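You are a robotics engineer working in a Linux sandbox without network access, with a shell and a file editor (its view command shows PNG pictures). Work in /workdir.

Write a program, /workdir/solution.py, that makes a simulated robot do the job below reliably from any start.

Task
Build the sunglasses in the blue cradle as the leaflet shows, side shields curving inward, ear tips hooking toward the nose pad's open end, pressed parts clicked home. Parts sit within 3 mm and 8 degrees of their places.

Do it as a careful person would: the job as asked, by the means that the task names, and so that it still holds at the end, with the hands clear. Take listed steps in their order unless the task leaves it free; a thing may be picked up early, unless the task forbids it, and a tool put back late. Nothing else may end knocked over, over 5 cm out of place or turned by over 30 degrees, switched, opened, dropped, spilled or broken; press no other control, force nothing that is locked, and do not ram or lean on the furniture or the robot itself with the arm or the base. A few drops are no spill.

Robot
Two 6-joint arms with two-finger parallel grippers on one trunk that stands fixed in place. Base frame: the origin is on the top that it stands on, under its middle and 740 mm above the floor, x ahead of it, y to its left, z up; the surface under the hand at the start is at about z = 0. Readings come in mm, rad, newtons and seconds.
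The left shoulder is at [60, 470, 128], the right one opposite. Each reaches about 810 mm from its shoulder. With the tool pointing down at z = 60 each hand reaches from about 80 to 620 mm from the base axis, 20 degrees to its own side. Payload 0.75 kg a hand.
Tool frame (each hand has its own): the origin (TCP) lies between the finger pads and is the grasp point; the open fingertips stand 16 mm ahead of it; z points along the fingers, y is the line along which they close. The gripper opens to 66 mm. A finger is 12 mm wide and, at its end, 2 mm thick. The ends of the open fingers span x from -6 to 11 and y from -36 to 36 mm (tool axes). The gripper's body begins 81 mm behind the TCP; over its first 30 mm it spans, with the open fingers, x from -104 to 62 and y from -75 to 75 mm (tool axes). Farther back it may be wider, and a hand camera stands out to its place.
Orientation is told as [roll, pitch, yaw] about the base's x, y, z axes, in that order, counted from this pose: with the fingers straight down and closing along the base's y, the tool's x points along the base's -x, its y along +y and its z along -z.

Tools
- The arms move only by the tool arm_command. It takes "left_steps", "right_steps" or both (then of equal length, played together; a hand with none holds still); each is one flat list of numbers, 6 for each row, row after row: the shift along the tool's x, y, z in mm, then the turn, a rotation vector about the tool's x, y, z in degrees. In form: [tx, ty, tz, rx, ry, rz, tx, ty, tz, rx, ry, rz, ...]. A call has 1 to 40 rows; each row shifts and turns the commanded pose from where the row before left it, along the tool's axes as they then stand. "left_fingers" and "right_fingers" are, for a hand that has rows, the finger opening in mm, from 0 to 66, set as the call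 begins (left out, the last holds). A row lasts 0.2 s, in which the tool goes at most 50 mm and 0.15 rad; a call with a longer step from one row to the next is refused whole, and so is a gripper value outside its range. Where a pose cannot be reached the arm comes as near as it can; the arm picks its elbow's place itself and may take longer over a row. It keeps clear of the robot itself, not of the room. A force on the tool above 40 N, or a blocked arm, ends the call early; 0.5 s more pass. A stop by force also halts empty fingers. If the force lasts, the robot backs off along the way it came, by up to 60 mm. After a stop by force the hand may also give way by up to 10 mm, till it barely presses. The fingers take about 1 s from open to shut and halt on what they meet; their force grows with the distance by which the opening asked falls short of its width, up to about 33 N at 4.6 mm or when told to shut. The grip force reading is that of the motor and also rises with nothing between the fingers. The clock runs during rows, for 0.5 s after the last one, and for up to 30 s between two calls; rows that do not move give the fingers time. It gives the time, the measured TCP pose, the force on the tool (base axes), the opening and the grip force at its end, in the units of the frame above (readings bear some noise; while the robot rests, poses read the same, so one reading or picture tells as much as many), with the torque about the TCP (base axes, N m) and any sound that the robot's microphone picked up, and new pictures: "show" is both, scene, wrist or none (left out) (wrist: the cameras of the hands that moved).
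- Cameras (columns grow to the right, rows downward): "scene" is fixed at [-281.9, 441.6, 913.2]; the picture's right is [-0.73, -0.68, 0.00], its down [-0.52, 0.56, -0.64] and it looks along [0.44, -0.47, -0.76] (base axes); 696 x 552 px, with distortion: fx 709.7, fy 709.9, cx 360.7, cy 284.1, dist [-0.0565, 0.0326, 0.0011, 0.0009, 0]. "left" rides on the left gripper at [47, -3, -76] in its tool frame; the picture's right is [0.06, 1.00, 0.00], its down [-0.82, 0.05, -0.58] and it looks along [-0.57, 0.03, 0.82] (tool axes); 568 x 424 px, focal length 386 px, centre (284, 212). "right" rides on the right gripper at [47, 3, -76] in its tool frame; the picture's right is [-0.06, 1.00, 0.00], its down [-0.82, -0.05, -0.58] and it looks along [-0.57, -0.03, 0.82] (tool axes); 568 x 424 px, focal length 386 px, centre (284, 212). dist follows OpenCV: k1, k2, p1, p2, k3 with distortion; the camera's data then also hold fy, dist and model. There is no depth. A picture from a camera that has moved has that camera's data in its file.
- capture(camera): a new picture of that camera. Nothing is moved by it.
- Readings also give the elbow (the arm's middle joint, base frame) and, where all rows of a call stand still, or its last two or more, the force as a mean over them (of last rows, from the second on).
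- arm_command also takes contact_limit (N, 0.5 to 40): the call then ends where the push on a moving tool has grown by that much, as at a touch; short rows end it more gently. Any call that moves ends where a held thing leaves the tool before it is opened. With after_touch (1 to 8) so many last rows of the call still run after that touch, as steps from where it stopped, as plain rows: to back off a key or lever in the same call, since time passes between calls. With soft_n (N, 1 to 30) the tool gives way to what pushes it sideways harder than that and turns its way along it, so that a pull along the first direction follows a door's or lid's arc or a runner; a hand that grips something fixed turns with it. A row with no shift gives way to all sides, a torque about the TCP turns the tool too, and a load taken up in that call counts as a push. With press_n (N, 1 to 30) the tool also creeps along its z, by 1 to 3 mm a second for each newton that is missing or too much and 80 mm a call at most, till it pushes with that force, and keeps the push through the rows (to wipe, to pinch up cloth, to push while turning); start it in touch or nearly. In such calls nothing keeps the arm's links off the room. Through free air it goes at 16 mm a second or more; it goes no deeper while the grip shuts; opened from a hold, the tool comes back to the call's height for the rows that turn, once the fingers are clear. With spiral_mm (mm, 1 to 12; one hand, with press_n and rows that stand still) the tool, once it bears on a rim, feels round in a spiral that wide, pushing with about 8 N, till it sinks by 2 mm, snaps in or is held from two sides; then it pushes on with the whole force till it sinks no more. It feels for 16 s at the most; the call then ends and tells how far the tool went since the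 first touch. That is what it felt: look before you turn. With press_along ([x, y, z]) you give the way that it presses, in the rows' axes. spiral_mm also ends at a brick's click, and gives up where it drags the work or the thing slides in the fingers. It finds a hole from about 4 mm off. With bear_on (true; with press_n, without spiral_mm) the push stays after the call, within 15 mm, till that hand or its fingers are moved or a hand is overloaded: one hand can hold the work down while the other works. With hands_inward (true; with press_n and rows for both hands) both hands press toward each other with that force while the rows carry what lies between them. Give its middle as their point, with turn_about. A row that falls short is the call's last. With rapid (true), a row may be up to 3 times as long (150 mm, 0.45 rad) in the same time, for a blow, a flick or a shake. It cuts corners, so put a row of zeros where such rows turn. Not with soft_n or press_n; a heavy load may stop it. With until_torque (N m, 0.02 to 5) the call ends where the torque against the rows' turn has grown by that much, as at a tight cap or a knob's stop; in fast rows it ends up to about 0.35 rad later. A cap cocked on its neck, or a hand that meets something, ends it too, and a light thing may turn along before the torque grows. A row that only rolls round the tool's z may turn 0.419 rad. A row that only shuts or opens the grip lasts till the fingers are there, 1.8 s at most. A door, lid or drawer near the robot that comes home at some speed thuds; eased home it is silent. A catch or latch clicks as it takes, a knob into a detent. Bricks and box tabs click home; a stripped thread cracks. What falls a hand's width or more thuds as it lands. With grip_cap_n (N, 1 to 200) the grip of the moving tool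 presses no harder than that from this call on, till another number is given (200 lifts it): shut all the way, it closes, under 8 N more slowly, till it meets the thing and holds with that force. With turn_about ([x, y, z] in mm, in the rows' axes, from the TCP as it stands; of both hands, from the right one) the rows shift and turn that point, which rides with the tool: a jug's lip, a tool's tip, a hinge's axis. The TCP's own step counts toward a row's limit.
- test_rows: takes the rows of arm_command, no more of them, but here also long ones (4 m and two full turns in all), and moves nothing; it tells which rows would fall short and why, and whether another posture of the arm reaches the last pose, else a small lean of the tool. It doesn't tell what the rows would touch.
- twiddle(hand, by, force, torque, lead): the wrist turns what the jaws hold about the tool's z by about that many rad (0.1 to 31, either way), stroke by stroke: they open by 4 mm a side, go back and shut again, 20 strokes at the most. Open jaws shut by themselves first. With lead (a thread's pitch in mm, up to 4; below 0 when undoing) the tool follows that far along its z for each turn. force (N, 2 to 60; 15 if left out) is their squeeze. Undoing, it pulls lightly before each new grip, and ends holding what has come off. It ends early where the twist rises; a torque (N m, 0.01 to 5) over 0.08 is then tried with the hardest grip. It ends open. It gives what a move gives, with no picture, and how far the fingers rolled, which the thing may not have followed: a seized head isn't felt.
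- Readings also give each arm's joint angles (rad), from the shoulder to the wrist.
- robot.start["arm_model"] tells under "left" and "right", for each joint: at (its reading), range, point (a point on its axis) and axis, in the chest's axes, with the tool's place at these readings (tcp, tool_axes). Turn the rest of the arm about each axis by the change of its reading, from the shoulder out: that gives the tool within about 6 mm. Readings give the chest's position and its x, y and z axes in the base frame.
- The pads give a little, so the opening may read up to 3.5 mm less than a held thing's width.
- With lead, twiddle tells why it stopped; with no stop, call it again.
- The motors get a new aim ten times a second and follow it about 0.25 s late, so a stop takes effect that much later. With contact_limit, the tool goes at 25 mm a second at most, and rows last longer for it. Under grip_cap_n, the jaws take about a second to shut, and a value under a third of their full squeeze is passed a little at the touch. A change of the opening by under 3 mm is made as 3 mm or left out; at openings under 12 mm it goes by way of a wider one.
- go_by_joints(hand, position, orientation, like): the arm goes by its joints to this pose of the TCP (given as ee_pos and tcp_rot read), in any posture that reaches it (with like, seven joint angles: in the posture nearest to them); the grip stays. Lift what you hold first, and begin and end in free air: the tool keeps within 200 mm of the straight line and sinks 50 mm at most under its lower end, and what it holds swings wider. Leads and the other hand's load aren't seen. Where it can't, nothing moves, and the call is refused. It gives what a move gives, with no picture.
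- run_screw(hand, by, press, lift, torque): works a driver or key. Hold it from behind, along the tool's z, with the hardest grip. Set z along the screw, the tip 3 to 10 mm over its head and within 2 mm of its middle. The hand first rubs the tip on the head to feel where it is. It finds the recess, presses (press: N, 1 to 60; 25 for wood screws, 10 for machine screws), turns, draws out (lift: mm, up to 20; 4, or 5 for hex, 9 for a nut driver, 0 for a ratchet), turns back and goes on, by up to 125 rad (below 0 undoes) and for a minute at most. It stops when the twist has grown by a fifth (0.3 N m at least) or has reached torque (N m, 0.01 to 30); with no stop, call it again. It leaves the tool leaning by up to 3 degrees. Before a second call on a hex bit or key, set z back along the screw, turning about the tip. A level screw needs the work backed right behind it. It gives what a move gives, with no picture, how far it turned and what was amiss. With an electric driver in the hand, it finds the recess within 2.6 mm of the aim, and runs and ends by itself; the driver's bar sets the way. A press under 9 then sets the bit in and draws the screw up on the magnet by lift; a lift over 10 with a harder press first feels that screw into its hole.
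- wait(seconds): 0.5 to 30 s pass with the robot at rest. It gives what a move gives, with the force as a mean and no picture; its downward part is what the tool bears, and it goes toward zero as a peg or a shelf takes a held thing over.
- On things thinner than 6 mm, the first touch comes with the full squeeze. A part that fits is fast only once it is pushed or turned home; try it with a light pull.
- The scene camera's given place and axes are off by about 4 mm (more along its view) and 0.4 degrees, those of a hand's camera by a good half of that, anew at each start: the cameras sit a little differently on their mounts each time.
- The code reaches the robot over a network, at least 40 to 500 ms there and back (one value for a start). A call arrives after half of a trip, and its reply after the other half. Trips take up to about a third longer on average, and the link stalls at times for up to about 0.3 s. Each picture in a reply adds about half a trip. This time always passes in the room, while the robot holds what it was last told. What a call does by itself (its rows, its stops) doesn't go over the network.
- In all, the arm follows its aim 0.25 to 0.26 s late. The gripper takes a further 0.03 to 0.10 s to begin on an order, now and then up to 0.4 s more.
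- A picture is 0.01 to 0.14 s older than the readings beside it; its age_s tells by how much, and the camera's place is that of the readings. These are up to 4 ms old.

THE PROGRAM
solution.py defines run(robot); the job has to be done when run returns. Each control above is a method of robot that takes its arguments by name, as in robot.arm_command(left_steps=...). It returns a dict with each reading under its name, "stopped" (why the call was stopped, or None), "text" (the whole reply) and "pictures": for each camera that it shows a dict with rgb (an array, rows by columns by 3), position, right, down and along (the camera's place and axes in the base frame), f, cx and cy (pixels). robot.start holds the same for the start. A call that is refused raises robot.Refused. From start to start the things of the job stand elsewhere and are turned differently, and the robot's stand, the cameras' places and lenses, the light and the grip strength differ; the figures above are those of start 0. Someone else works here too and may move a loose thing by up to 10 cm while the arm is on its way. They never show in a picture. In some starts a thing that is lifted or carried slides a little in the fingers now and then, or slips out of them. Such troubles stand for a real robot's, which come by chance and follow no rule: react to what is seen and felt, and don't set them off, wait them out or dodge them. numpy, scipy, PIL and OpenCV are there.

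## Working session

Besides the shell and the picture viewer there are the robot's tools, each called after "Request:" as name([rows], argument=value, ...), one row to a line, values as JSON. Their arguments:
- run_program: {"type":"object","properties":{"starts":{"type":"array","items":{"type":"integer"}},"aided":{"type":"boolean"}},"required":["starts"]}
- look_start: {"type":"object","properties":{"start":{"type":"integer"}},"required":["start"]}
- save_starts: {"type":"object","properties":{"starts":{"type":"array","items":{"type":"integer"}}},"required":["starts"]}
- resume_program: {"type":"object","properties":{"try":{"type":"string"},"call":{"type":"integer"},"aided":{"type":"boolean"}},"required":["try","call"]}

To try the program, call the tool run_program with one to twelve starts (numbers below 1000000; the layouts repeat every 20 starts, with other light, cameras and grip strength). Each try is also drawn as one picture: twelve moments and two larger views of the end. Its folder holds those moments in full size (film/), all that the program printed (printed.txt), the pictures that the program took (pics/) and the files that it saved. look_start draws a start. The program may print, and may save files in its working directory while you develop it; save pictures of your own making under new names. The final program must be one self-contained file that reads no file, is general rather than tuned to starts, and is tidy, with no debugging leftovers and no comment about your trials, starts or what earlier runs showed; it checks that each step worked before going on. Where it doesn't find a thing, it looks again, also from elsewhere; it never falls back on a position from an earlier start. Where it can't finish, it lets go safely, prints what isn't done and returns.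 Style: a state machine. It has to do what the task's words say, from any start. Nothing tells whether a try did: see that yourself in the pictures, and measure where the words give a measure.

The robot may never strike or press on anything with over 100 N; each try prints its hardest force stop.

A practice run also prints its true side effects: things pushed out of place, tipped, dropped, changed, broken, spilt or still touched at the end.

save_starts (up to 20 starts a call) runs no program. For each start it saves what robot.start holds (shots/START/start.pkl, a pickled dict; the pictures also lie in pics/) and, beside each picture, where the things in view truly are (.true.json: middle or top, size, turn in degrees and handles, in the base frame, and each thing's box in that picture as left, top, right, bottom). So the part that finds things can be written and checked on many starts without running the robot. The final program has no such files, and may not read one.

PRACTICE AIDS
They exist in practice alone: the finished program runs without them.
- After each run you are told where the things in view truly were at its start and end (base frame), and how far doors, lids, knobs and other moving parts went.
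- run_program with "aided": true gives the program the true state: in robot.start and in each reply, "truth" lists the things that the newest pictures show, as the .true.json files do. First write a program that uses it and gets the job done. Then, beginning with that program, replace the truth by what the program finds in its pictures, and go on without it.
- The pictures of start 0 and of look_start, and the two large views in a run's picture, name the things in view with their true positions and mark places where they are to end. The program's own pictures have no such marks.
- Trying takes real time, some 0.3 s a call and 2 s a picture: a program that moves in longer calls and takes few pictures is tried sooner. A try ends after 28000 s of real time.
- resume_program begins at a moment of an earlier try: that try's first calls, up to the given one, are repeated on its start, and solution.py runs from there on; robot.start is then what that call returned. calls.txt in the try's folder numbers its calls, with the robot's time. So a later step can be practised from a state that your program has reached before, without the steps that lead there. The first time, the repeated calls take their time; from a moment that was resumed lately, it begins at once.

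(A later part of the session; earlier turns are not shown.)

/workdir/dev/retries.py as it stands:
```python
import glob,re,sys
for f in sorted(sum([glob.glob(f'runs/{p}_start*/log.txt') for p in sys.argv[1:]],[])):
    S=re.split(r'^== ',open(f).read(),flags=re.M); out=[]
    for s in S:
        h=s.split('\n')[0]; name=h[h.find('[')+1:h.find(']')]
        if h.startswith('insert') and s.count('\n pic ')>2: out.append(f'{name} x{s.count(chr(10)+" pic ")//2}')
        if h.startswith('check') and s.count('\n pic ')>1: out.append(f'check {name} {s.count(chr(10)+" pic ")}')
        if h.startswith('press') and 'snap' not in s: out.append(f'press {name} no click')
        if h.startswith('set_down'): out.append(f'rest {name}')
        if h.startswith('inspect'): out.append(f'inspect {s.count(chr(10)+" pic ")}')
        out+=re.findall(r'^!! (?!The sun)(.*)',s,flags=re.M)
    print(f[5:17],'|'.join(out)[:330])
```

View /workdir/runs/055_start274/o072_1yellow.jpg

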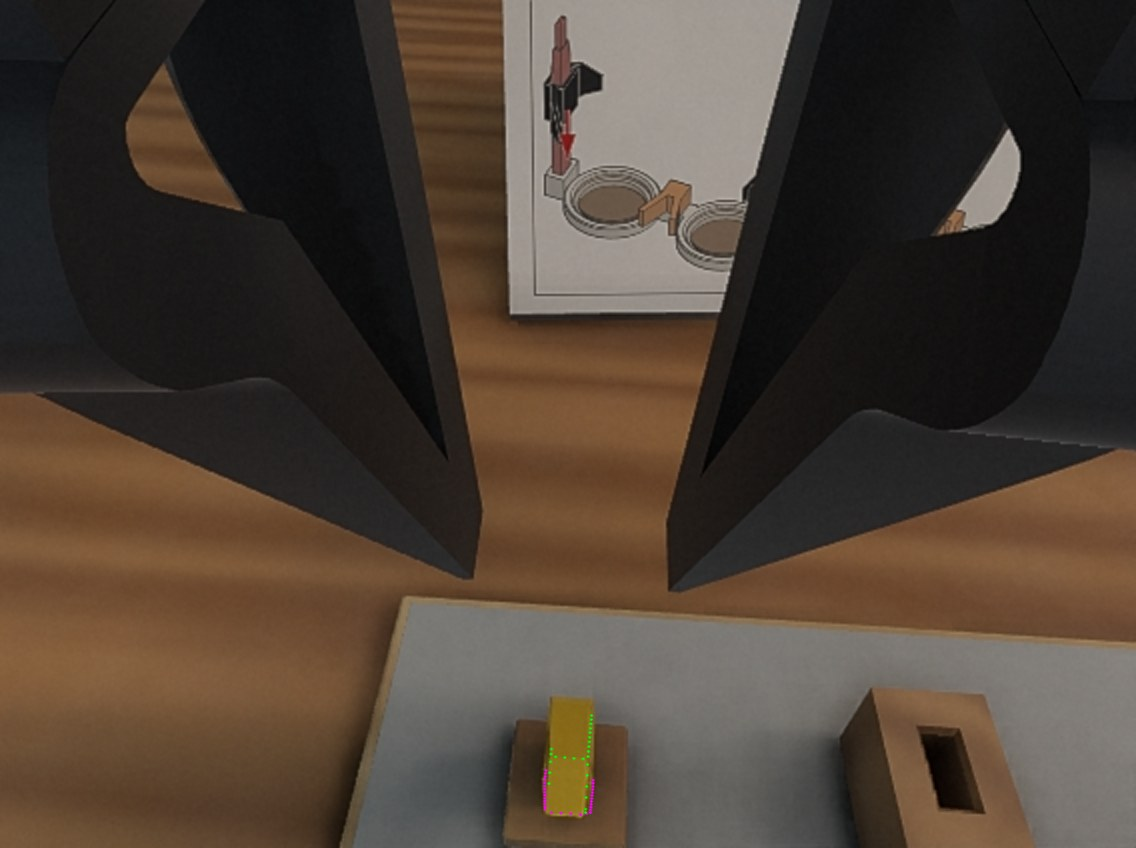

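Request:
run_program(starts=[284,285,286,287,288,289,290,291,292,293,294,295])

```text
start 284: the program ran to its end; ended at 1018 s after 671 calls; force stops 0; side effects: none; picture: runs/056_start284/film.png
truly, at the start (base frame, mm): black side shield middle [260.0, 68.0, 20.0], turned -113.0 degrees; black side shield middle [271.0, -106.0, 20.0], turned -52.0 degrees; brown lens middle [120.0, 100.0, 23.0], turned -90.0 degrees; red temple arm middle [230.0, -163.0, 59.0], turned -90.0 degrees; yellow ear tip middle [222.0, 175.0, 39.0], turned -90.0 degrees; brown lens middle [120.0, -160.0, 23.0], turned -90.0 degrees; blue temple arm middle [230.0, 107.0, 59.0], turned -90.0 degrees; green ear tip middle [222.0, -235.0, 39.0], turned -90.0 degrees; orange nose pad middle [88.0, -110.0, 14.0], turned -92.0 degrees; white frame front middle [195.0, -30.0, 24.0], turned -90.0 degrees; sunglasses board middle [175.0, -30.0, 17.0], turned -90.0 degrees; sunglasses leaflet middle [498.0, 20.0, 133.0], turned -103.0 degrees
truly, at the end (base frame, mm): black side shield middle [198.0, 33.0, 41.0], turned 91.0 degrees; black side shield middle [199.0, -93.0, 41.0], turned -89.0 degrees; brown lens middle [194.0, 4.0, 23.0], turned -90.0 degrees; red temple arm middle [198.0, 37.0, 71.0], turned -88.0 degrees; yellow ear tip middle [189.0, 37.0, 130.0], turned -90.0 degrees; brown lens middle [195.0, -64.0, 23.0], turned -90.0 degrees; blue temple arm middle [199.0, -96.0, 71.0], turned -91.0 degrees; green ear tip middle [191.0, -96.0, 130.0], turned -90.0 degrees; orange nose pad middle [193.0, -30.0, 30.0], turned -88.0 degrees; white frame front middle [194.0, -30.0, 24.0], turned -89.0 degrees; sunglasses board middle [174.0, -29.0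, 17.0], turned -90.0 degrees
The sunglasses are built.

start 285: the program ran to its end; ended at 1041 s after 771 calls; force stops 0; side effects: none; picture: runs/056_start285/film.png
truly, at the start (base frame, mm): black side shield middle [262.0, 220.0, 20.0], turned -82.0 degrees; black side shield middle [107.0, -271.0, 20.0], turned -161.0 degrees; brown lens middle [120.0, 100.0, 23.0], turned -90.0 degrees; red temple arm middle [230.0, -163.0, 59.0], turned -90.0 degrees; yellow ear tip middle [222.0, 175.0, 39.0], turned -90.0 degrees; brown lens middle [120.0, -160.0, 23.0], turned -90.0 degrees; blue temple arm middle [230.0, 107.0, 59.0], turned -90.0 degrees; green ear tip middle [222.0, -235.0, 39.0], turned -90.0 degrees; orange nose pad middle [199.0, -179.0, 14.0], turned 2.0 degrees; sunglasses leaflet middle [482.0, -20.0, 133.0], turned -99.0 degrees; white frame front middle [195.0, -30.0, 24.0], turned -90.0 degrees; sunglasses board middle [175.0, -30.0, 17.0], turned -90.0 degrees
truly, at the end (base frame, mm): black side shield middle [197.0, 32.0, 41.0], turned 92.0 degrees; black side shield middle [200.0, -93.0, 41.0], turned -90.0 degrees; brown lens middle [194.0, 4.0, 23.0], turned -89.0 degrees; red temple arm middle [198.0, 36.0, 71.0], turned -88.0 degrees; yellow ear tip middle [190.0, 36.0, 130.0], turned -89.0 degrees; brown lens middle [195.0, -64.0, 23.0], turned -89.0 degrees; blue temple arm middle [200.0, -96.0, 71.0], turned -90.0 degrees; green ear tip middle [192.0, -96.0, 130.0], turned -90.0 degrees; orange nose pad middle [193.0, -30.0, 30.0], turned -89.0 degrees; white frame front middle [195.0, -30.0, 24.0], turned -89.0 degrees; sunglasses board middle [175.0, -30.0, 17.0], turned -90.0 degrees
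The sunglasses are built.

start 286: the program ran to its end; ended at 1164 s after 846 calls; force stops 0; side effects: none; picture: runs/056_start286/film.png
truly, at the start (base frame, mm): black side shield middle [55.0, 249.0, 9.0], turned -50.0 degrees; black side shield middle [69.0, -261.0, 9.0], turned -117.0 degrees; brown lens middle [120.0, 150.0, 23.0], turned -90.0 degrees; red temple arm middle [230.0, -113.0, 59.0], turned -90.0 degrees; yellow ear tip middle [222.0, 225.0, 39.0], turned -90.0 degrees; brown lens middle [120.0, -110.0, 23.0], turned -90.0 degrees; blue temple arm middle [230.0, 157.0, 59.0], turned -90.0 degrees; green ear tip middle [222.0, -185.0, 39.0], turned -90.0 degrees; orange nose pad middle [278.0, 179.0, 13.0], turned 103.0 degrees
truly, at the end (base frame, mm): black side shield middle [198.0, 83.0, 41.0], turned 89.0 degrees; black side shield middle [199.0, -42.0, 41.0], turned -92.0 degrees; brown lens middle [194.0, 55.0, 23.0], turned -89.0 degrees; red temple arm middle [198.0, 87.0, 71.0], turned -91.0 degrees; yellow ear tip middle [189.0, 86.0, 130.0], turned -86.0 degrees; brown lens middle [195.0, -13.0, 23.0], turned -89.0 degrees; blue temple arm middle [199.0, -45.0, 71.0], turned -92.0 degrees; green ear tip middle [191.0, -45.0, 130.0], turned -90.0 degrees; orange nose pad middle [193.0, 21.0, 30.0], turned -89.0 degrees; white frame front middle [194.0, 21.0, 24.0], turned -89.0 degrees; sunglasses leaflet middle [461.0, -22.0, 133.0], turned -81.0 degrees; sunglasses board middle [174.0, 20.0, 17.0], turned -90.0 degrees
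The sunglasses are built.

start 287: the program ran to its end; ended at 1060 s after 735 calls; force stops 0; side effects: none; picture: runs/056_start287/film.png
truly, at the start (base frame, mm): black side shield middle [153.0, 273.0, 20.0], turned 100.0 degrees; black side shield middle [152.0, -155.0, 20.0], turned 54.0 degrees; brown lens middle [120.0, 200.0, 23.0], turned -90.0 degrees; red temple arm middle [230.0, -63.0, 59.0], turned -90.0 degrees; brown lens middle [120.0, -60.0, 23.0], turned -90.0 degrees; blue temple arm middle [230.0, 207.0, 59.0], turned -90.0 degrees; green ear tip middle [222.0, -135.0, 39.0], turned -90.0 degrees; orange nose pad middle [69.0, 293.0, 12.0], turned 78.0 degrees; white frame front middle [195.0, 70.0, 24.0], turned -90.0 degrees; sunglasses board middle [175.0, 70.0, 17.0], turned -90.0 degrees; sunglasses leaflet middle [464.0, -54.0, 133.0], turned -105.0 degrees
truly, at the end (base frame, mm): black side shield middle [198.0, 134.0, 41.0], turned 91.0 degrees; black side shield middle [199.0, 8.0, 41.0], turned -90.0 degrees; brown lens middle [195.0, 104.0, 23.0], turned -89.0 degrees; red temple arm middle [198.0, 137.0, 71.0], turned -89.0 degrees; yellow ear tip middle [190.0, 136.0, 130.0], turned -89.0 degrees; brown lens middle [195.0, 36.0, 23.0], turned -90.0 degrees; blue temple arm middle [200.0, 4.0, 71.0], turned -90.0 degrees; green ear tip middle [191.0, 4.0, 130.0], turned -89.0 degrees; orange nose pad middle [194.0, 71.0, 30.0], turned -91.0 degrees; white frame front middle [195.0, 70.0, 24.0], turned -90.0 degrees; sunglasses board middle [175.0, 70.0, 17.0], turned -90.0 degrees; sunglasses leaflet middle [464.0, -54.0, 133.0], turned -105.0 degrees
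The sunglasses are built.

start 288: the program ran to its end; ended at 1107 s after 837 calls; force stops 0; side effects: none; picture: runs/056_start288/film.png
truly, at the start (base frame, mm): black side shield middle [80.0, 178.0, 20.0], turned -37.0 degrees; black side shield middle [187.0, 77.0, 20.0], turned -86.0 degrees; brown lens middle [120.0, 100.0, 23.0], turned -90.0 degrees; red temple arm middle [230.0, -163.0, 59.0], turned -90.0 degrees; yellow ear tip middle [222.0, 175.0, 39.0], turned -90.0 degrees; brown lens middle [120.0, -160.0, 23.0], turned -90.0 degrees; blue temple arm middle [230.0, 107.0, 59.0], turned -90.0 degrees; green ear tip middle [222.0, -235.0, 39.0], turned -90.0 degrees; orange nose pad middle [224.0, 231.0, 9.0], turned -14.0 degrees; sunglasses leaflet middle [421.0, -113.0, 133.0], turned -84.0 degrees
truly, at the end (base frame, mm): black side shield middle [200.0, 32.0, 41.0], turned 91.0 degrees; black side shield middle [199.0, -93.0, 41.0], turned -90.0 degrees; brown lens middle [195.0, 3.0, 23.0], turned -134.0 degrees; red temple arm middle [199.0, 35.0, 71.0], turned -91.0 degrees; yellow ear tip middle [191.0, 35.0, 130.0], turned -89.0 degrees; brown lens middle [195.0, -65.0, 23.0], turned -91.0 degrees; blue temple arm middle [199.0, -97.0, 71.0], turned -90.0 degrees; green ear tip middle [190.0, -97.0, 130.0], turned -91.0 degrees; orange nose pad middle [194.0, -31.0, 30.0], turned -91.0 degrees; sunglasses leaflet middle [421.0, -113.0, 133.0], turned -84.0 degrees; white frame front middle [195.0, -31.0, 24.0], turned -90.0 degrees; sunglasses board middle [175.0, -32.0, 17.0], turned -90.0 degrees
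left lens: a move ended early: stopped in row 7 (left hand): the held thing left the tool; the commanded pose is now the measured one
The sunglasses are built.

start 289: the program ran to its end; ended at 985 s after 739 calls; force stops 0; side effects: none; picture: runs/056_start289/film.png
truly, at the start (base frame, mm): black side shield middle [299.0, -29.0, 9.0], turned 36.0 degrees; black side shield middle [287.0, -133.0, 17.0], turned -148.0 degrees; brown lens middle [120.0, 100.0, 23.0], turned -90.0 degrees; red temple arm middle [230.0, -163.0, 59.0], turned -90.0 degrees; yellow ear tip middle [222.0, 175.0, 39.0], turned -90.0 degrees; brown lens middle [120.0, -160.0, 23.0], turned -90.0 degrees; blue temple arm middle [230.0, 107.0, 59.0], turned -90.0 degrees; green ear tip middle [222.0, -235.0, 39.0], turned -90.0 degrees; orange nose pad middle [273.0, 80.0, 14.0], turned -143.0 degrees; sunglasses leaflet middle [443.0, -43.0, 133.0], turned -96.0 degrees; white frame front middle [195.0, -30.0, 24.0], turned -90.0 degrees; sunglasses board middle [175.0, -30.0, 17.0], turned -90.0 degrees
truly, at the end (base frame, mm): black side shield middle [199.0, 32.0, 41.0], turned 90.0 degrees; black side shield middle [199.0, -94.0, 41.0], turned -88.0 degrees; brown lens middle [195.0, 3.0, 23.0], turned -89.0 degrees; red temple arm middle [199.0, 35.0, 71.0], turned -89.0 degrees; yellow ear tip middle [190.0, 35.0, 130.0], turned -89.0 degrees; brown lens middle [195.0, -65.0, 23.0], turned -90.0 degrees; blue temple arm middle [200.0, -97.0, 71.0], turned -89.0 degrees; green ear tip middle [192.0, -97.0, 130.0], turned -91.0 degrees; orange nose pad middle [194.0, -31.0, 30.0], turned -89.0 degrees; white frame front middle [195.0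, -31.0, 24.0], turned -90.0 degrees; sunglasses leaflet middle [443.0, -43.0, 133.0], turned -96.0 degrees; sunglasses board middle [175.0, -31.0, 17.0], turned -90.0 degrees
The sunglasses are built.

start 290: the program ran to its end; ended at 1169 s after 756 calls; force stops 0; side effects: none; picture: runs/056_start290/film.png
truly, at the start (base frame, mm): black side shield middle [191.0, 108.0, 20.0], turned -154.0 degrees; black side shield middle [84.0, 4.0, 20.0], turned -4.0 degrees; brown lens middle [120.0, 100.0, 23.0], turned -90.0 degrees; red temple arm middle [230.0, -163.0, 59.0], turned -90.0 degrees; yellow ear tip middle [222.0, 175.0, 39.0], turned -90.0 degrees; brown lens middle [120.0, -160.0, 23.0], turned -90.0 degrees; blue temple arm middle [230.0, 107.0, 59.0], turned -90.0 degrees; green ear tip middle [222.0, -235.0, 39.0], turned -90.0 degrees; orange nose pad middle [270.0, 192.0, 14.0], turned 159.0 degrees; sunglasses leaflet middle [495.0, -135.0, 133.0], turned -111.0 degrees
truly, at the end (base frame, mm): black side shield middle [199.0, 34.0, 41.0], turned 90.0 degrees; black side shield middle [199.0, -92.0, 41.0], turned -90.0 degrees; brown lens middle [195.0, 5.0, 23.0], turned -90.0 degrees; red temple arm middle [199.0, 37.0, 71.0], turned -89.0 degrees; yellow ear tip middle [190.0, 37.0, 130.0], turned -91.0 degrees; brown lens middle [195.0, -63.0, 23.0], turned -91.0 degrees; blue temple arm middle [199.0, -95.0, 71.0], turned -90.0 degrees; green ear tip middle [190.0, -95.0, 130.0], turned -90.0 degrees; orange nose pad middle [193.0, -29.0, 30.0], turned -90.0 degrees; sunglasses leaflet middle [495.0, -135.0, 133.0], turned -111.0 degrees; white frame front middle [195.0, -29.0, 24.0], turned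 -90.0 degrees; sunglasses board middle [174.0, -30.0, 17.0], turned -90.0 degrees
The sunglasses are built.

start 291: the program ran to its end; ended at 845 s after 689 calls; force stops 0; side effects: none; picture: runs/056_start291/film.png
truly, at the start (base frame, mm): black side shield middle [197.0, 123.0, 20.0], turned 172.0 degrees; black side shield middle [190.0, -169.0, 20.0], turned 173.0 degrees; brown lens middle [120.0, 100.0, 23.0], turned -90.0 degrees; red temple arm middle [230.0, -163.0, 59.0], turned -90.0 degrees; yellow ear tip middle [222.0, 175.0, 39.0], turned -90.0 degrees; brown lens middle [120.0, -160.0, 23.0], turned -90.0 degrees; blue temple arm middle [230.0, 107.0, 59.0], turned -90.0 degrees; green ear tip middle [222.0, -235.0, 39.0], turned -90.0 degrees; orange nose pad middle [253.0, 56.0, 14.0], turned -35.0 degrees; sunglasses leaflet middle [463.0, -136.0, 133.0], turned -94.0 degrees
truly, at the end (base frame, mm): black side shield middle [199.0, 32.0, 41.0], turned 90.0 degrees; black side shield middle [199.0, -93.0, 41.0], turned -90.0 degrees; brown lens middle [195.0, 4.0, 23.0], turned -90.0 degrees; red temple arm middle [199.0, 36.0, 71.0], turned -90.0 degrees; yellow ear tip middle [191.0, 36.0, 130.0], turned -91.0 degrees; brown lens middle [195.0, -64.0, 23.0], turned -90.0 degrees; blue temple arm middle [199.0, -97.0, 71.0], turned -91.0 degrees; green ear tip middle [191.0, -97.0, 130.0], turned -89.0 degrees; orange nose pad middle [194.0, -31.0, 30.0], turned -89.0 degrees; sunglasses leaflet middle [463.0, -136.0, 133.0], turned -94.0 degrees; white frame front middle [195.0, -30.0, 24.0], turned -90.0 degrees; sunglasses board middle [175.0, -30.0, 17.0], turned -90.0 degrees
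The sunglasses are built.

start 292: the program ran to its end; ended at 1017 s after 722 calls; force stops 0; side effects: none; picture: runs/056_start292/film.png
truly, at the start (base frame, mm): black side shield middle [122.0, 146.0, 20.0], turned -78.0 degrees; black side shield middle [171.0, -266.0, 20.0], turned -6.0 degrees; brown lens middle [120.0, 100.0, 23.0], turned -90.0 degrees; red temple arm middle [230.0, -163.0, 59.0], turned -90.0 degrees; yellow ear tip middle [222.0, 175.0, 39.0], turned -90.0 degrees; brown lens middle [120.0, -160.0, 23.0], turned -90.0 degrees; blue temple arm middle [230.0, 107.0, 59.0], turned -90.0 degrees; green ear tip middle [222.0, -235.0, 39.0], turned -90.0 degrees; orange nose pad middle [178.0, 113.0, 14.0], turned -11.0 degrees
truly, at the end (base frame, mm): black side shield middle [198.0, 32.0, 41.0], turned 90.0 degrees; black side shield middle [199.0, -93.0, 41.0], turned -91.0 degrees; brown lens middle [194.0, 4.0, 23.0], turned -90.0 degrees; red temple arm middle [198.0, 36.0, 71.0], turned -90.0 degrees; yellow ear tip middle [190.0, 36.0, 130.0], turned -90.0 degrees; brown lens middle [194.0, -64.0, 23.0], turned -91.0 degrees; blue temple arm middle [198.0, -96.0, 71.0], turned -90.0 degrees; green ear tip middle [190.0, -96.0, 130.0], turned -90.0 degrees; orange nose pad middle [193.0, -30.0, 30.0], turned -89.0 degrees; white frame front middle [194.0, -30.0, 24.0], turned -90.0 degrees; sunglasses board middle [174.0, -30.0, 17.0], turned -90.0 degrees
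The sunglasses are built.

start 293: the program ran to its end; ended at 864 s after 669 calls; force stops 0; side effects: none; picture: runs/056_start293/film.png
truly, at the start (base frame, mm): black side shield middle [103.0, 187.0, 20.0], turned -10.0 degrees; black side shield middle [264.0, -10.0, 20.0], turned 119.0 degrees; brown lens middle [120.0, 100.0, 23.0], turned -90.0 degrees; red temple arm middle [230.0, -163.0, 59.0], turned -90.0 degrees; yellow ear tip middle [222.0, 175.0, 39.0], turned -90.0 degrees; brown lens middle [120.0, -160.0, 23.0], turned -90.0 degrees; blue temple arm middle [230.0, 107.0, 59.0], turned -90.0 degrees; green ear tip middle [222.0, -235.0, 39.0], turned -90.0 degrees; orange nose pad middle [266.0, 196.0, 14.0], turned -9.0 degrees; sunglasses leaflet middle [459.0, -141.0, 133.0], turned -84.0 degrees
truly, at the end (base frame, mm): black side shield middle [199.0, 33.0, 41.0], turned 90.0 degrees; black side shield middle [199.0, -93.0, 41.0], turned -90.0 degrees; brown lens middle [195.0, 4.0, 23.0], turned -90.0 degrees; red temple arm middle [199.0, 36.0, 71.0], turned -89.0 degrees; yellow ear tip middle [191.0, 36.0, 130.0], turned -90.0 degrees; brown lens middle [195.0, -64.0, 23.0], turned -90.0 degrees; blue temple arm middle [199.0, -96.0, 71.0], turned -90.0 degrees; green ear tip middle [191.0, -96.0, 130.0], turned -90.0 degrees; orange nose pad middle [194.0, -30.0, 30.0], turned -88.0 degrees; sunglasses leaflet middle [459.0, -141.0, 133.0], turned -84.0 degrees; white frame front middle [195.0, -30.0, 24.0], turned -90.0 degrees; sunglasses board middle [175.0, -30.0, 17.0], turned -90.0 degrees
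The sunglasses are built.

start 294: the program ran to its end; ended at 856 s after 668 calls; force stops 0; side effects: none; picture: runs/056_start294/film.png
truly, at the start (base frame, mm): black side shield middle [134.0, 221.0, 20.0], turned -37.0 degrees; black side shield middle [147.0, -274.0, 20.0], turned 64.0 degrees; brown lens middle [120.0, 100.0, 23.0], turned -90.0 degrees; red temple arm middle [230.0, -163.0, 59.0], turned -90.0 degrees; yellow ear tip middle [222.0, 175.0, 39.0], turned -90.0 degrees; brown lens middle [120.0, -160.0, 23.0], turned -90.0 degrees; blue temple arm middle [230.0, 107.0, 59.0], turned -90.0 degrees; green ear tip middle [222.0, -235.0, 39.0], turned -90.0 degrees; orange nose pad middle [235.0, -126.0, 14.0], turned 93.0 degrees; white frame front middle [195.0, -30.0, 24.0], turned -90.0 degrees; sunglasses board middle [175.0, -30.0, 17.0], turned -90.0 degrees; sunglasses leaflet middle [513.0, 7.0, 133.0], turned -84.0 degrees
truly, at the end (base frame, mm): black side shield middle [199.0, 34.0, 41.0], turned 89.0 degrees; black side shield middle [198.0, -92.0, 41.0], turned -91.0 degrees; brown lens middle [195.0, 5.0, 23.0], turned -91.0 degrees; red temple arm middle [200.0, 37.0, 71.0], turned -91.0 degrees; yellow ear tip middle [191.0, 37.0, 130.0], turned -90.0 degrees; brown lens middle [195.0, -63.0, 23.0], turned -90.0 degrees; blue temple arm middle [198.0, -96.0, 71.0], turned -93.0 degrees; green ear tip middle [190.0, -96.0, 130.0], turned -91.0 degrees; orange nose pad middle [194.0, -29.0, 30.0], turned -91.0 degrees; white frame front middle [195.0, -29.0, 24.0], turned -91.0 degrees; sunglasses board middle [175.0, -30.0, 17.0], turned -90.0 degrees
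The sunglasses are built.

start 295: the program ran to its end; ended at 859 s after 716 calls; force stops 0; side effects: none; picture: runs/056_start295/film.png
truly, at the start (base frame, mm): black side shield middle [68.0, -269.0, 18.0], turned -45.0 degrees; brown lens middle [120.0, 100.0, 23.0], turned -90.0 degrees; red temple arm middle [230.0, -163.0, 59.0], turned -90.0 degrees; yellow ear tip middle [222.0, 175.0, 39.0], turned -90.0 degrees; brown lens middle [120.0, -160.0, 23.0], turned -90.0 degrees; blue temple arm middle [230.0, 107.0, 59.0], turned -90.0 degrees; green ear tip middle [222.0, -235.0, 39.0], turned -90.0 degrees; orange nose pad middle [273.0, -139.0, 14.0], turned -140.0 degrees; sunglasses leaflet middle [476.0, -81.0, 133.0], turned -84.0 degrees; white frame front middle [195.0, -30.0, 24.0], turned -90.0 degrees; sunglasses board middle [175.0, -30.0, 17.0], turned -90.0 degrees
truly, at the end (base frame, mm): black side shield middle [199.0, 32.0, 41.0], turned 90.0 degrees; black side shield middle [199.0, -93.0, 41.0], turned -91.0 degrees; brown lens middle [195.0, 4.0, 23.0], turned -90.0 degrees; red temple arm middle [199.0, 36.0, 71.0], turned -90.0 degrees; yellow ear tip middle [191.0, 36.0, 130.0], turned -88.0 degrees; brown lens middle [195.0, -64.0, 23.0], turned -91.0 degrees; blue temple arm middle [199.0, -97.0, 71.0], turned -90.0 degrees; green ear tip middle [191.0, -97.0, 130.0], turned -91.0 degrees; orange nose pad middle [194.0, -31.0, 30.0], turned -89.0 degrees; sunglasses leaflet middle [476.0, -81.0, 133.0], turned -84.0 degrees; white frame front middle [195.0, -30.0, 24.0], turned -90.0 degrees; sunglasses board middle [175.0, -30.0, 17.0], turned -90.0 degrees
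The sunglasses are built.
```

```bash
cd /workdir && python3 dev/retries.py 056 | cut -c1-250; grep -n -B22 -A75 "!! left lens" runs/056_start288/log.txt | cut -c1-200
```

```text
056_start284 inspect 1
056_start285 rest nose pad|right shield x2|inspect 2
056_start286 check red temple 2|rest left shield|rest right shield|rest right shield|check right shield 2|inspect 1
056_start287 blue temple x4|inspect 2
056_start288 left lens: a move ended early: stopped in row 7 (left hand): the held thing left the tool; the commanded pose is now the measured one|rest nose pad|check blue temple 2|check right shield 2|inspect 1
056_start289 rest left shield|inspect 1
056_start290 rest right shield|inspect 2
056_start291 inspect 2
056_start292 green ear tip x3|inspect 1
056_start293 inspect 2
056_start294 inspect 1
056_start295 inspect 2
69- travel left to [260. 400. 230.] err [0.4 -1.1 3.1]
70- plan left pinch [0.98 0.2 0. ] 42 tilt 0>0 cost 3.2 
71-== pick [left lens] t=147 call=44 cpu=42 wall=02:27:09
72- grip 58 -> 58.0
73- travel left to [123. 92. 79.] err [0.7 -5.5 9.6]
74- lower left 0.1 err [-0.22 0.11] rot [-0.43 0.08 -0.24] n 0 F [-1.4 8.7 1.2] gap 58.0
75- pic 20 L True [(0, 0.83, 457)] board [197.21 -34.68] -0.2 frame [0.02 -0.06 -0.02]
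76- track brown moved [-0.22 0.24 -0.32] [2.01 0.41 0. ] at [-75.3 130.35 20.56] out 1.00/1.00 filled 1.00
77- lower left 2.5 err [0.65 1.26] rot [0.26 0.07 0.19] n 3 F [0.6 -1.8 3.8] gap 58.0
78- pic 21 L True [(0, 0.85, 353)] board [197.1 -34.74] -0.2 frame [0.04 -0.05 -0.03]
79- track brown moved [-0.06 0.03 -0.13] [-0.16 0.04 0. ] at [-75.4 130.35 20.41] out 1.00/1.00 filled 1.00
80- lower left 0.3 err [-0.91 -0.87] rot [0.05 0.13 -0.31] n 5 F [0.4 0.7 5.6] gap 58.0
81- grip 0 -> 40.1
82-== lift [left lens] t=167 call=58 cpu=43 wall=02:27:31
83- pic 22 L True [(0, 0.81, 165)] board [197.01 -34.84] -0.2 frame [0.06 -0.06 -0.03]
84- track brown moved [0.05 0.06 0.05] [-0.25 0.36 0.01] at [-74.61 130.71 20.25] out 1.00/1.00 filled 1.00
85- rise 30 n 5 worst [0.94 0.35] gap 40.1
86- pic 23 L True [(0, 0.82, 332)] board [196.93 -34.69] -0.3 frame [0.19 -0.21 0.09]
87- track brown moved [0.02 -0. -0.02] [0.02 0.06 0. ] at [-75.24 130.05 51.16] out 1.00/1.00 filled 1.00
88-== carry [left lens] t=174 call=65 cpu=44 wall=02:27:46
89- reply ['stopped in row 7 (left hand): the held thing left the tool; the commanded pose is now the measured one']
90- joints [-1.32 0.54 1.29 0.1 1.35 0. ] gap 0.0 F [1.6 -7.1 2.6]
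91:!! left lens: a move ended early: stopped in row 7 (left hand): the held thing left the tool; the commanded pose is now the measured one
92-== recover [left lens] t=176 call=66 cpu=44 wall=02:27:51
93- pic 24 L True [(0, 0.85, 262)] board [196.97 -34.56] -0.3 frame [0.2 -0.04 -0.19]
94- track brown NONE moved [0. 0. 0.] [0. 0. 0.] at [-2.03 37.05 62.53] out 0.12/0.19 filled 0.00
95- track brown NONE moved [0. 0. 0.] [0. 0. 0.] at [-2.03 37.05 62.53] out 0.12/0.19 filled 0.00
96- track brown NONE moved [0. 0. 0.] [0. 0. 0.] at [-2.03 37.05 62.53] out 0.12/0.19 filled 0.00
97-== choose [left lens] t=177 call=67 cpu=45 wall=02:27:54
98-== survey [left lens] t=177 call=67 cpu=45 wall=02:27:54
99- travel left to [260. 400. 230.] err [-1. -1.6 1. ]
100- grip 66 -> 66.0
101- travel right to [163. -64. 260.] err [-0.3 -0.9 10.6]
102- pic 25 R True [(0, 0.35, 747), (24, 0.9, 725)] board [204.05 -31.66] 0.5 frame [0.19 0.06 -0.24]
103- travel right to [143. -249. 260.] err [1.4 -0.2 6.1]
104- pic 26 R True [(0, 0.98, 312)] board [203.11 -31.53] 0.4 frame [0.19 0.05 -0.23]
105- travel right to [243. -59. 251.] err [3. 1. 11.7]
106- pic 27 R True [(0, 0.96, 271)] board [203.48 -31.1 ] 0.4 frame [0.2 0.1 -0.23]
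107- travel right to [142. 7. 155.] err [0.9 0.8 7.4]
108- pic 28 R True [(0, 0.84, 702)] board [202.89 -30.94] 0.3 frame [0.21 0.05 -0.26]
109- travel right to [307. -431. 234.] err [1.1 -2.4 4.4]
110- pic 29 R False [(0, 0.0, 0)] board [202.89 -30.94] 0.3 frame [0.21 0.05 -0.26]
111- travel right to [260. -400. 230.] err [-2.1 -0.7 3.8]
112- grip 66 -> 66.0
113- anchor lag [-0.36 -2.03 1.84 -0.52 0.26 -0.17]
114- anchored True [3.17 0.68 -4.18 0.54 -0.1 0.44]
115- travel left to [205. 57. 260.] err [-0.4 1.1 7.1]
116- pic 30 L True [(0, 0.89, 581)] board [202.85 -30.91] 0.3 frame [0.21 0.01 -0.27]
117- travel left to [202. 308. 260.] err [-1. 0.7 1.7]
118- pic 31 L True [(0, 1.0, 117)] board [202.74 -31.12] 0.3 frame [0.21 0.02 -0.27]
119- travel left to [199. 84. 251.] err [-0.4 0.2 5.9]
120- pic 32 L True [(0, 0.95, 356)] board [202.79 -31.14] 0.3 frame [0.21 0.01 -0.3 ]
121- travel left to [133. 36. 155.] err [-1.5 -2.3 7.2]
122- pic 33 L True [(0, 0.83, 568)] board [202.79 -31.28] 0.4 frame [0.22 -0.01 -0.3 ]
123- travel left to [273. 362. 234.] err [1.2 -0.2 4.6]
124- pic 34 L False [(0, 0.0, 0)] board [202.79 -31.28] 0.4 frame [0.22 -0.01 -0.3 ]
125- travel left to [260. 400. 230.] err [0.7 0.6 4.1]
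126- leaflet [427.47 -109.97 0. 0. 0. 6. ] {1: 580.0, -1: np.float64(636.0)}
127-== find [left lens] t=230 call=91 cpu=48 wall=02:29:00
128- sightings brown [array([164., 26., 14.]), array([240., -160., 15.]), array([332., 10., 31.]), array([231., 97., 18.]), array([339., -59., 34.])]
129- grip 66 -> 66.0
130- travel left to [109. 3. 141.] err [-1.7 -2.2 9.6]
131- pic 35 L True [(0, 0.89, 568)] board [202.8 -31.37] 0.4 frame [0.24 -0.03 -0.31]
132- travel left to [137. 107. 126.] err [1.2 -1.9 8.2]
133- pic 36 L True [(0, 0.85, 690)] board [202.8 -31.42] 0.4 frame [0.24 -0.04 -0.32]
134- sightings brown [array([163., 27., 20.]), array([226., 99., 19.]), array([237., -152., 20.]), array([330., 9., 31.]), array([339., -58., 35.])]
135- recognise brown [9, 18] 2 lead 6.78 (array([161.98, 26.23, 19.7 ]), 'tilt 150 yaw -139')
136-== choose [left lens] t=243 call=95 cpu=52 wall=02:29:19
137- travel left to [260. 400. 230.] err [0.6 0.1 2.2]
138- plan left pinch [-0.83 0.56 0. ] 42 tilt 11>20 cost 7.8 
139-== pick [left lens] t=249 call=96 cpu=52 wall=02:29:26
140- grip 58 -> 58.0
141- travel left to [161. 21. 76.] err [-0.5 -1.9 5.9]
142- lower left -1.7 err [-0.46 -0.81] rot [-0.67 -0.07 0.09] n 0 F [0.2 -3.6 3.6] gap 58.0
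143- pic 37 L True [(0, 0.89, 347)] board [202.84 -31.44] 0.4 frame [0.23 -0.08 -0.33]
144- track brown moved [0.17 -0. -0.42] [-0.72 0.73 -0.49] at [-41.82 57.94 20.93] out 0.99/1.00 filled 1.00
145- lower left 2.8 err [1.3 -1.9] rot [-0.56 0.31 -0.36] n 1 F [1.4 -7. 2.8] gap 58.0
146- pic 38 L True [(0, 0.87, 314)] board [202.85 -31.41] 0.4 frame [0.24 -0.11 -0.33]
147- track brown moved [0.11 -0.01 -0.03] [0.07 0.82 -0.06] at [-41.69 57.95 20.9 ] out 1.00/1.00 filled 1.00
148- lower left -0.6 err [-0.3 -0.85] rot [0.03 0.25 -0.27] n 5 F [0.3 4.2 3. ] gap 58.0
149- grip 0 -> 40.1
150-== lift [left lens] t=270 call=108 cpu=54 wall=02:29:52
151- pic 39 L True [(0, 0.87, 217)] board [202.84 -31.43] 0.4 frame [0.26 -0.1 -0.34]
152- track brown moved [-0.61 0.24 -0.13] [0.04 1.07 -0.08] at [-41.88 59.26 20.84] out 1.00/1.00 filled 1.00
153- rise 30 n 5 worst [0.71 0.59] gap 40.1
154- pic 40 L True [(0, 0.87, 224)] board [203.1 -31.59] 0.4 frame [0.26 -0.17 -0.33]
155- track brown moved [0.01 0. -0.01] [0.09 -0.19 0.06] at [-42.75 59.13 52.48] out 0.97/0.97 filled 1.00
156-== carry [left lens] t=277 call=115 cpu=55 wall=02:30:08
157- plan left pinch [-0.83 0.56 0. ] 42 tilt 9>19 cost 6.8 
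158- travel left to [208. -5. 86.] err [-0.5 -2.6 9.4]
159-== insert [left lens] t=282 call=117 cpu=55 wall=02:30:14
160- lower left 3.4 err [0.11 0.44] rot [-0.06 -0.05 -0.29] n 3 F [1.6 -2.3 4.1] gap 40.1
161- pic 41 L True [(0, 0.9, 299)] board [203.17 -31.86] 0.4 frame [0.17 -0.07 -0.44]
162- track brown moved [0. 0.01 0.04] [-0.04 0.05 0. ] at [-0.16 33.69 46.93] out 1.00/1.00 filled 1.00
163- lower left 1.3 err [0.68 0.5 ] rot [0.16 -0.12 -0.54] n 3 F [0.7 -0.7 3.9] gap 40.1
164- pic 42 L True [(0, 0.93, 310)] board [203.19 -31.87] 0.4 frame [0.16 -0.04 -0.44]
165- track brown moved [-0.03 0.03 -0.02] [-0.27 -0.47 0. ] at [-0.98 33.42 34.15] out 1.00/1.00 filled 1.00
166- lower left -0.3 err [1.37 -0.36] rot [0.29 0.32 -0.6 ] n 2 F [1.7 -2.8 3.5] gap 40.1
```

```bash
cd /workdir && awk '/== pick \[blue temple\]/,/== choose \[blue temple\]/' runs/056_start287/log.txt | cut -c1-230
```

```text
== pick [blue temple] t=512 call=305 cpu=39 wall=02:35:35
 grip 27.8 -> 27.9
 travel left to [224. 203. 161.] err [0.6 -2.2 6. ]
 lower left 2.9 err [0.55 0.88] rot [-0.01 -0.06 0.26] n 3 F [3.4 -7.9 2.5] gap 27.9
 pic 51 L True [(0, 0.83, 483)] board [190.7 70.91] 0.7 frame [0.83 -0.35 0.05]
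 track blue moved [0.7 0.03 -0.17] [-0.02 0.51 -0.71] at [34.53 135.33 8.55] out 0.91/0.95 filled 0.97
 lower left 3.4 err [-0.3 0.96] rot [0.24 0.11 0.49] n 7 F [0.2 -1.2 6.1] gap 27.9
 pic 52 L True [(0, 0.9, 296)] board [191.02 70.99] 0.6 frame [0.74 -0.44 0.15]
 track blue moved [-0.59 -0.53 0.33] [-1.17 -0.68 3.51] at [34.89 133.83 9.07] out 0.79/0.82 filled 0.99
 lower left 0.0 err [0.13 -0.99] rot [0.2 0.15 0.06] n 8 F [0.1 -0.9 5.6] gap 27.9
 grip 0 -> 10.9
== lift [blue temple] t=546 call=329 cpu=40 wall=02:36:05
 pic 53 L True [(0, 0.92, 171)] board [191.04 70.98] 0.6 frame [0.75 -0.43 0.16]
 track blue moved [0.21 -0.6 0.07] [-1.5 -0.06 -0.21] at [35.25 131.89 9.06] out 0.49/0.63 filled 0.99
 track blue moved [0.25 -0.59 0.21] [-1.76 -0.15 0.02] at [35.37 131.68 9.21] out 0.49/0.59 filled 0.99
 rise 50 n 6 worst [1.13 0.72] gap 10.9
 pic 54 L True [(0, 0.77, 223)] board [191.66 71.18] 0.6 frame [0.71 -0.47 0.14]
 track blue moved [-0.03 0.27 -1.04] [2.55 0.36 0.43] at [35.53 133.6 60.59] out 0.62/0.67 filled 1.00
 track blue moved [-0.06 0.45 -0.88] [2.45 0.33 0.33] at [35.52 133.7 60.75] out 0.62/0.68 filled 1.00
== carry [blue temple] t=556 call=337 cpu=42 wall=02:36:24
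 travel left to [197. 3. 122.] err [0.5 -0.6 5.3]
== insert [blue temple] t=562 call=339 cpu=42 wall=02:36:31
 lower left 2.5 err [-0.31 -0.23] rot [-0.5 -0.03 -0.11] n 2 F [0.5 -1.3 6. ] gap 10.9
 pic 55 L True [(0, 0.88, 183)] board [191.16 71.03] 0.5 frame [0.7 -0.46 0.11]
 track blue moved [-0.11 0.66 0.23] [1.11 -0.08 -0.19] at [5.46 -66.04 49.55] out 0.58/0.66 filled 0.98
 track blue moved [-0.17 1.26 0.42] [1.99 0.09 -0.98] at [5.25 -64.66 49.73] out 0.62/0.72 filled 0.97
 lower left -0.1 err [0.2 -1.26] rot [0.08 -0.34 -0.06] n 2 F [-1.3 2.4 3.3] gap 10.9
 pic 56 L True [(0, 0.85, 162)] board [191.1 71.07] 0.5 frame [0.71 -0.46 0.16]
 track blue moved [0.05 0.4 0.73] [-0.21 -0.39 0.07] at [4.28 -66.43 35.18] out 0.54/0.68 filled 0.98
 track blue moved [-0.21 1.18 0.1 ] [2.06 0.04 -0.69] at [3.68 -63.63 34.54] out 0.65/0.78 filled 0.98
 lower left -0.6 err [-0.44 0.82] rot [1.57 0.21 -0.28] n 4 F [3.2 -9.9 9.4] gap 10.9
 steps -0.2,0.1,-2.0/2 -0.5,1.2,-1.8/4 -0.4,1.2,-0.8/4 -0.4,0.8,0.6/9
 lower left 7.2 err [-0.12 -0.06] rot [1.8 0.5 -0.26] n 5 F [-2.1 5. 3. ] gap 10.9
 steps -0.4,1.1,-6.8/11 -0.4,1.2,-6.9/13 -0.2,0.5,-7.0/8 0.0,0.2,-7.0/12 -0.1,-0.1,-7.2/3
 rise 21 n 4 worst [0.57 1.4 ] gap 10.9
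 lower left 2.3 err [0.69 -0.37] rot [0.86 0.34 -0.04] n 0 F [-0.6 0.3 -7.2] gap 10.9
 pic 57 L True [(0, 0.9, 188)] board [190.59 71.1 ] 0.5 frame [0.82 -0.05 0.21]
 track blue moved [-0.23 1.41 0.69] [1.44 -0.18 -0.36] at [3.57 -63.75 48.92] out 0.64/0.78 filled 0.97
 track blue moved [-0.26 1.7 0.95] [1.29 -0.2 -0.54] at [3.56 -63.58 49.18] out 0.65/0.76 filled 0.96
 lower left -0.7 err [0.74 -0.38] rot [0.55 0.12 0.05] n 5 F [4.3 -12.2 2.2] gap 10.9
 pic 58 L True [(0, 0.97, 159)] board [190.46 71.17] 0.5 frame [0.83 -0.05 0.25]
 track blue moved [0.06 0.28 0.43] [-0.63 -0.85 0. ] at [4.91 -68.61 33.88] out 0.57/0.62 filled 0.98
 track blue moved [-0.27 1.24 0.15] [1.55 -0.26 -0.39] at [4.1 -65.73 33.55] out 0.52/0.72 filled 0.98
 lower left -0.6 err [0.33 1.14] rot [2.38 0.71 -0.27] n 1 F [4.5 -16.7 1.4] gap 10.9
 steps 0.3,1.1,0.6/1
 lower left 6.7 err [0.16 0.76] rot [4.08 0.88 0.51] n 10 F [-2.4 3.8 5.9] gap 10.9
 steps 0.3,1.1,-6.9/4 0.2,1.1,-6.9/5 0.3,1.1,-6.9/6 0.0,1.2,-6.8/10 0.1,0.6,-6.8/6 -0.2,1.4,-6.5/13 -0.4,1.7,-6.5/14 -0.4,1.7,-6.6/15 -0.3,1.6,-6.5/17 0.2,0.8,-6.7/6
 rise 22 n 5 worst [2.37 1.72] gap 10.9
 lower left 2.5 err [1.01 0.04] rot [0.25 0.13 0.17] n 4 F [-0.7 2. 1.6] gap 10.9
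 pic 59 L True [(0, 0.93, 192)] board [189.97 71.16] 0.6 frame [0.83 0.46 0.42]
 track blue moved [-0.18 1.29 0.75] [1.65 0.04 -0.48] at [1.16 -63.48 48.69] out 0.63/0.74 filled 0.97
 track blue moved [-0.21 1.53 0.99] [1.56 0.04 -0.37] at [1.13 -63.33 48.94] out 0.61/0.70 filled 0.97
 lower left 0.1 err [1.81 -1.23] rot [-1.08 -0.54 0.51] n 1 F [2.9 -10.9 2. ] gap 10.9
 pic 60 L True [(0, 0.99, 166)] board [190.02 71.06] 0.6 frame [0.82 0.47 0.47]
 track blue moved [0.08 0.59 1.24] [-0.61 -0.57 0.04] at [1.86 -67.1 35.59] out 0.50/0.60 filled 0.97
 track blue moved [-0.25 1.6 0.85] [1.96 0.02 0.15] at [1.07 -63.81 35.21] out 0.65/0.73 filled 0.96
 lower left -0.1 err [0.22 0.23] rot [1.3 0.01 0.05] n 3 F [2.8 -10. 3.5] gap 10.9
 steps 1.5,0.5,-1.5/2 0.3,0.5,-1.4/2 0.2,0.2,0.1/4
 lower left 7.2 err [0.26 1.6 ] rot [2.85 0.43 0.14] n 8 F [0.4 -3.7 6.4] gap 10.9
 steps 0.2,0.3,-7.3/7 0.1,0.8,-7.2/9 0.1,0.8,-7.3/4 -0.3,3.3,-7.0/12 -0.2,3.4,-7.1/12 0.1,3.0,-6.7/11 0.2,2.8,-6.7/16 0.3,1.6,-7.2/6
 rise 21 n 5 worst [1.84 3.59] gap 10.9
 lower left 4.0 err [0.93 1.16] rot [-0.08 -0.21 0.17] n 3 F [-2.1 6.2 1.6] gap 10.9
 pic 61 L True [(0, 0.96, 187)] board [189.84 71.18] 0.6 frame [0.77 0.48 0.62]
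 track blue moved [-0.1 0.72 1.73] [1.87 -0.15 0.65] at [2.6 -64.47 50.62] out 0.54/0.63 filled 0.97
 track blue moved [-0.17 1.19 1.27] [3.55 -0.02 0.05] at [2.45 -62.5 50.25] out 0.67/0.74 filled 0.97
 lower left 0.1 err [-0.19 -0.41] rot [0.38 0.25 0.17] n 6 F [3.5 -14.9 1.2] gap 10.9
 pic 62 L True [(0, 0.97, 160)] board [189.89 71.27] 0.6 frame [0.76 0.45 0.65]
 track blue moved [-0.05 0.15 0.22] [0.57 0.1 -0.13] at [3.71 -63.91 34.49] out 0.69/0.77 filled 0.96
 track blue moved [-0.04 -0.19 -0.41] [0.55 0.01 -0.04] at [3.79 -64.27 33.86] out 0.63/0.72 filled 0.97
 lower left -0.1 err [-0.29 0.57] rot [0.38 0.26 0.21] n 5 F [2.9 -8.4 2.1] gap 10.9
 steps 0.1,-1.3,-3.1/-1 -0.1,-0.1,-3.0/1 -0.2,0.1,-3.0/0 -0.6,1.6,-2.3/3 -0.3,0.6,0.1/2
 lower left 0.5 err [0.45 0.18] rot [0.78 0.24 0.4 ] n 5 F [1.3 -6. 3.5] gap 10.9
 steps 0.1,-0.3,-4.9/2 0.1,0.3,-4.1/2 0.2,0.4,-3.2/4 -0.0,0.7,-2.4/3 0.4,0.2,-0.5/4
 reply ['heard: snap']
 lower left 5.6 err [-0.09 0.62] rot [1.29 0.29 0.44] n 6 F [-1.2 4.5 2.9] gap 10.9
 steps 0.2,0.2,-8.0/5 -0.2,0.5,-6.7/9 -0.1,1.0,-6.5/10 -0.1,1.1,-6.4/9 -0.1,0.8,-5.5/13 -0.1,0.6,-5.6/3
 grip 35.8 -> 36.0
 rise 90 n 8 worst [1.59 1.61] gap 36.0
== check [blue temple] t=680 call=440 cpu=48 wall=02:39:12
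 pic 63 L True [(0, 0.85, 257)] board [190. 70.97] 0.7 frame [0.57 0.52 0.66]
 track blue moved [0.29 -0.35 -0.8 ] [-0.06 0.45 1.25] at [3.89 -66.4 19.2 ] out 0.84/0.89 filled 0.97
== choose [blue temple] t=681 call=441 cpu=49 wall=02:39:13
```

```bash
cd /workdir && awk '/== lift \[green ear tip\]/,/== choose \[green ear tip\]/' runs/056_start292/log.txt | cut -c1-230
```

```text
== lift [green ear tip] t=901 call=603 cpu=57 wall=02:43:59
 pic 81 R True [(0, 0.92, 73)] board [190.92 -27.54] 0.2 frame [-0.12 -0.81 -0.63]
 track green moved [-0.75 -0.24 0.49] [0.4 -0.39 0.44] at [36.82 -204.08 15.52] out 0.85/0.88 filled 1.00
 rise 40 n 5 worst [1.16 0.9 ] gap 8.4
 pic 82 R True [(0, 0.93, 149)] board [190.48 -27.73] 0.2 frame [-0.12 -0.81 -0.63]
 track green moved [-0.11 0.08 0.1 ] [-0.21 -0.03 0.35] at [36.78 -202.98 56.88] out 0.83/0.85 filled 1.00
== carry [green ear tip] t=910 call=610 cpu=57 wall=02:44:14
 travel right to [195. -95. 178.] err [0.1 2.5 8.2]
== insert [green ear tip] t=914 call=612 cpu=57 wall=02:44:19
 lower left 1.6 err [0.72 -0.55] rot [0.25 -0.32 0.09] n 2 F [0.3 2.3 4.2] gap 8.4
 pic 83 R True [(0, 0.97, 332)] board [190.68 -27.76] 0.1 frame [-0.15 -0.09 -0.64]
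 track green moved [-0.09 0.1 0.29] [-0.12 0.15 -0.05] at [2.14 -66.84 138.59] out 0.88/0.92 filled 1.00
 track blue moved [-0.02 -0.68 0.02] [-0.03 0.05 0.36] at [3.94 -66.71 20.02] out 1.00/1.00 filled 0.97
 lower left 1.2 err [-0.12 0.06] rot [-0.31 -0.25 0.27] n 3 F [-0.2 1.9 4. ] gap 8.4
 pic 84 R True [(0, 0.95, 316)] board [190.74 -27.8 ] 0.1 frame [-0.18 -0.05 -0.65]
 track green moved [-0.06 0.11 0.06] [-0.2 -0.03 0.14] at [4.2 -66.75 126.53] out 0.84/0.86 filled 0.99
 track blue moved [-0.07 -0.68 0.03] [0.01 0. 0.72] at [3.93 -66.67 20.03] out 0.98/0.98 filled 0.97
 lower left -0.3 err [-0.52 -0.33] rot [-0.21 -0.01 0.05] n 3 F [-0.3 0.5 4.3] gap 8.4
 steps -0.1,0.6,-1.8/4 -0.2,0.2,-1.4/5 -0.5,-0.3,0.3/4
 lower left 5.8 err [-1.52 0.22] rot [-0.18 0.4 0.41] n 5 F [0.5 1.1 6.6] gap 8.4
 steps -0.8,-0.3,-6.0/8 -1.4,-1.1,-5.8/12 -1.4,0.2,-5.7/10 -1.2,0.3,-5.6/16 -1.5,0.2,-5.8/7
 rise 22 n 4 worst [0.75 0.55] gap 8.4
 lower left 2.2 err [-0.03 0.12] rot [0.3 0.05 0.16] n 0 F [-0.1 1.7 -6.1] gap 8.4
 pic 85 R True [(0, 1.0, 324)] board [190.98 -27.84] 0.2 frame [-0.31 -0.01 -0.53]
 track green moved [-0.01 0.1 -0.03] [-0.06 0.02 -0.43] at [4.45 -66.7 139.83] out 0.94/0.94 filled 1.00
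 track blue moved [-0.12 -0.79 0.02] [-0.11 0.01 0.51] at [3.88 -66.89 20.02] out 0.90/0.95 filled 0.94
 lower left 1.2 err [-0.54 0.02] rot [-0.55 0.2 -0.16] n 7 F [-0.1 2. 4.3] gap 8.4
 pic 86 R True [(0, 0.96, 315)] board [191.03 -27.85] 0.2 frame [-0.32 0. -0.51]
 track green moved [-0.08 0.1 0.07] [-0.03 -0.02 -0.51] at [5.12 -66.79 126.99] out 0.93/0.93 filled 1.00
 track blue moved [-0.11 -0.78 0.01] [-0.02 -0.02 0.55] at [3.92 -66.79 20.01] out 1.00/1.00 filled 0.96
 lower left 0.4 err [-0.09 0.35] rot [-0.49 0.32 -0.08] n 3 F [-1.1 2.5 4.2] gap 8.4
 steps -0.2,0.5,-2.5/4 -0.2,-0.3,-1.6/4 -0.1,0.4,-0.4/4
 lower left 5.9 err [-0.96 0.23] rot [-1.09 0.56 0.24] n 5 F [-0.5 -2.2 6.6] gap 8.4
 steps -0.5,0.1,-6.4/6 -0.9,-1.0,-6.0/10 -1.3,-1.3,-5.9/14 -1.0,-0.2,-5.8/14 -1.0,0.2,-5.9/7
 rise 22 n 5 worst [0.78 1.42] gap 8.4
 lower left 3.2 err [-1.54 0.14] rot [-0.39 0.21 0.01] n 2 F [3.6 13.1 1.3] gap 8.4
 pic 87 R True [(0, 1.0, 323)] board [191.17 -27.59] 0.2 frame [-0.4 0.14 -0.44]
 track green moved [0.05 0.09 -0.06] [0.01 0.15 -0.74] at [4.51 -67.6 139.97] out 0.92/0.94 filled 1.00
 track blue moved [-0.12 -0.88 0.01] [0.11 -0.04 0.54] at [3.91 -66.77 20.01] out 0.84/0.94 filled 0.92
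 lower left -0.4 err [0.3 0.29] rot [-0.26 0.13 0.19] n 5 F [-0.7 -2.3 1.7] gap 8.4
 pic 88 R True [(0, 0.94, 325)] board [191.09 -27.77] 0.2 frame [-0.41 0.03 -0.41]
 track green moved [-0.05 0.1 0.09] [-0.02 0.09 -0.85] at [3.03 -66.91 125.56] out 0.89/0.91 filled 1.00
 track blue moved [-0.33 -0.69 0.01] [-0.07 -0.18 0.77] at [3.84 -66.75 20.01] out 1.00/1.00 filled 0.98
 lower left 0.3 err [-0.73 -0.39] rot [0.05 0.24 0.2 ] n 3 F [-0.1 0.8 4.1] gap 8.4
 steps -0.4,0.4,-2.0/5 -0.5,0.0,-1.1/4 -0.7,-0.4,-0.3/4
 lower left 0.3 err [-0.43 -0.02] rot [-0.15 0.49 0.34] n 4 F [0.5 4.3 8.2] gap 8.4
 steps -0.2,0.0,-5.3/4 -0.6,0.3,-3.4/6 -0.3,-0.4,-2.2/8 -0.4,-0.0,-0.3/8
 reply ['heard: snap']
 lower left 3.8 err [-0.72 -0.45] rot [-0.05 0.53 0.16] n 6 F [0.3 0.5 8.8] gap 8.4
 steps -0.2,-0.2,-11.7/7 -0.1,0.5,-9.8/7 0.0,0.3,-9.2/10 0.0,0.9,-7.3/8 0.4,0.8,-3.5/13 -0.7,-0.5,-3.8/9
 grip 33 -> 33.3
 rise 70 n 8 worst [1.43 1.75] gap 33.3
== check [green ear tip] t=996 call=684 cpu=62 wall=02:46:50
 pic 89 R True [(0, 1.0, 332)] board [191.36 -27.99] 0.2 frame [-0.15 -0.09 -0.06]
 track green moved [-1.96 -0.25 -0.22] [0.31 -0.46 -0.38] at [2.23 -66.17 106.35] out 0.98/0.98 filled 0.99
== choose [green ear tip] t=997 call=685 cpu=62 wall=02:46:51
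```

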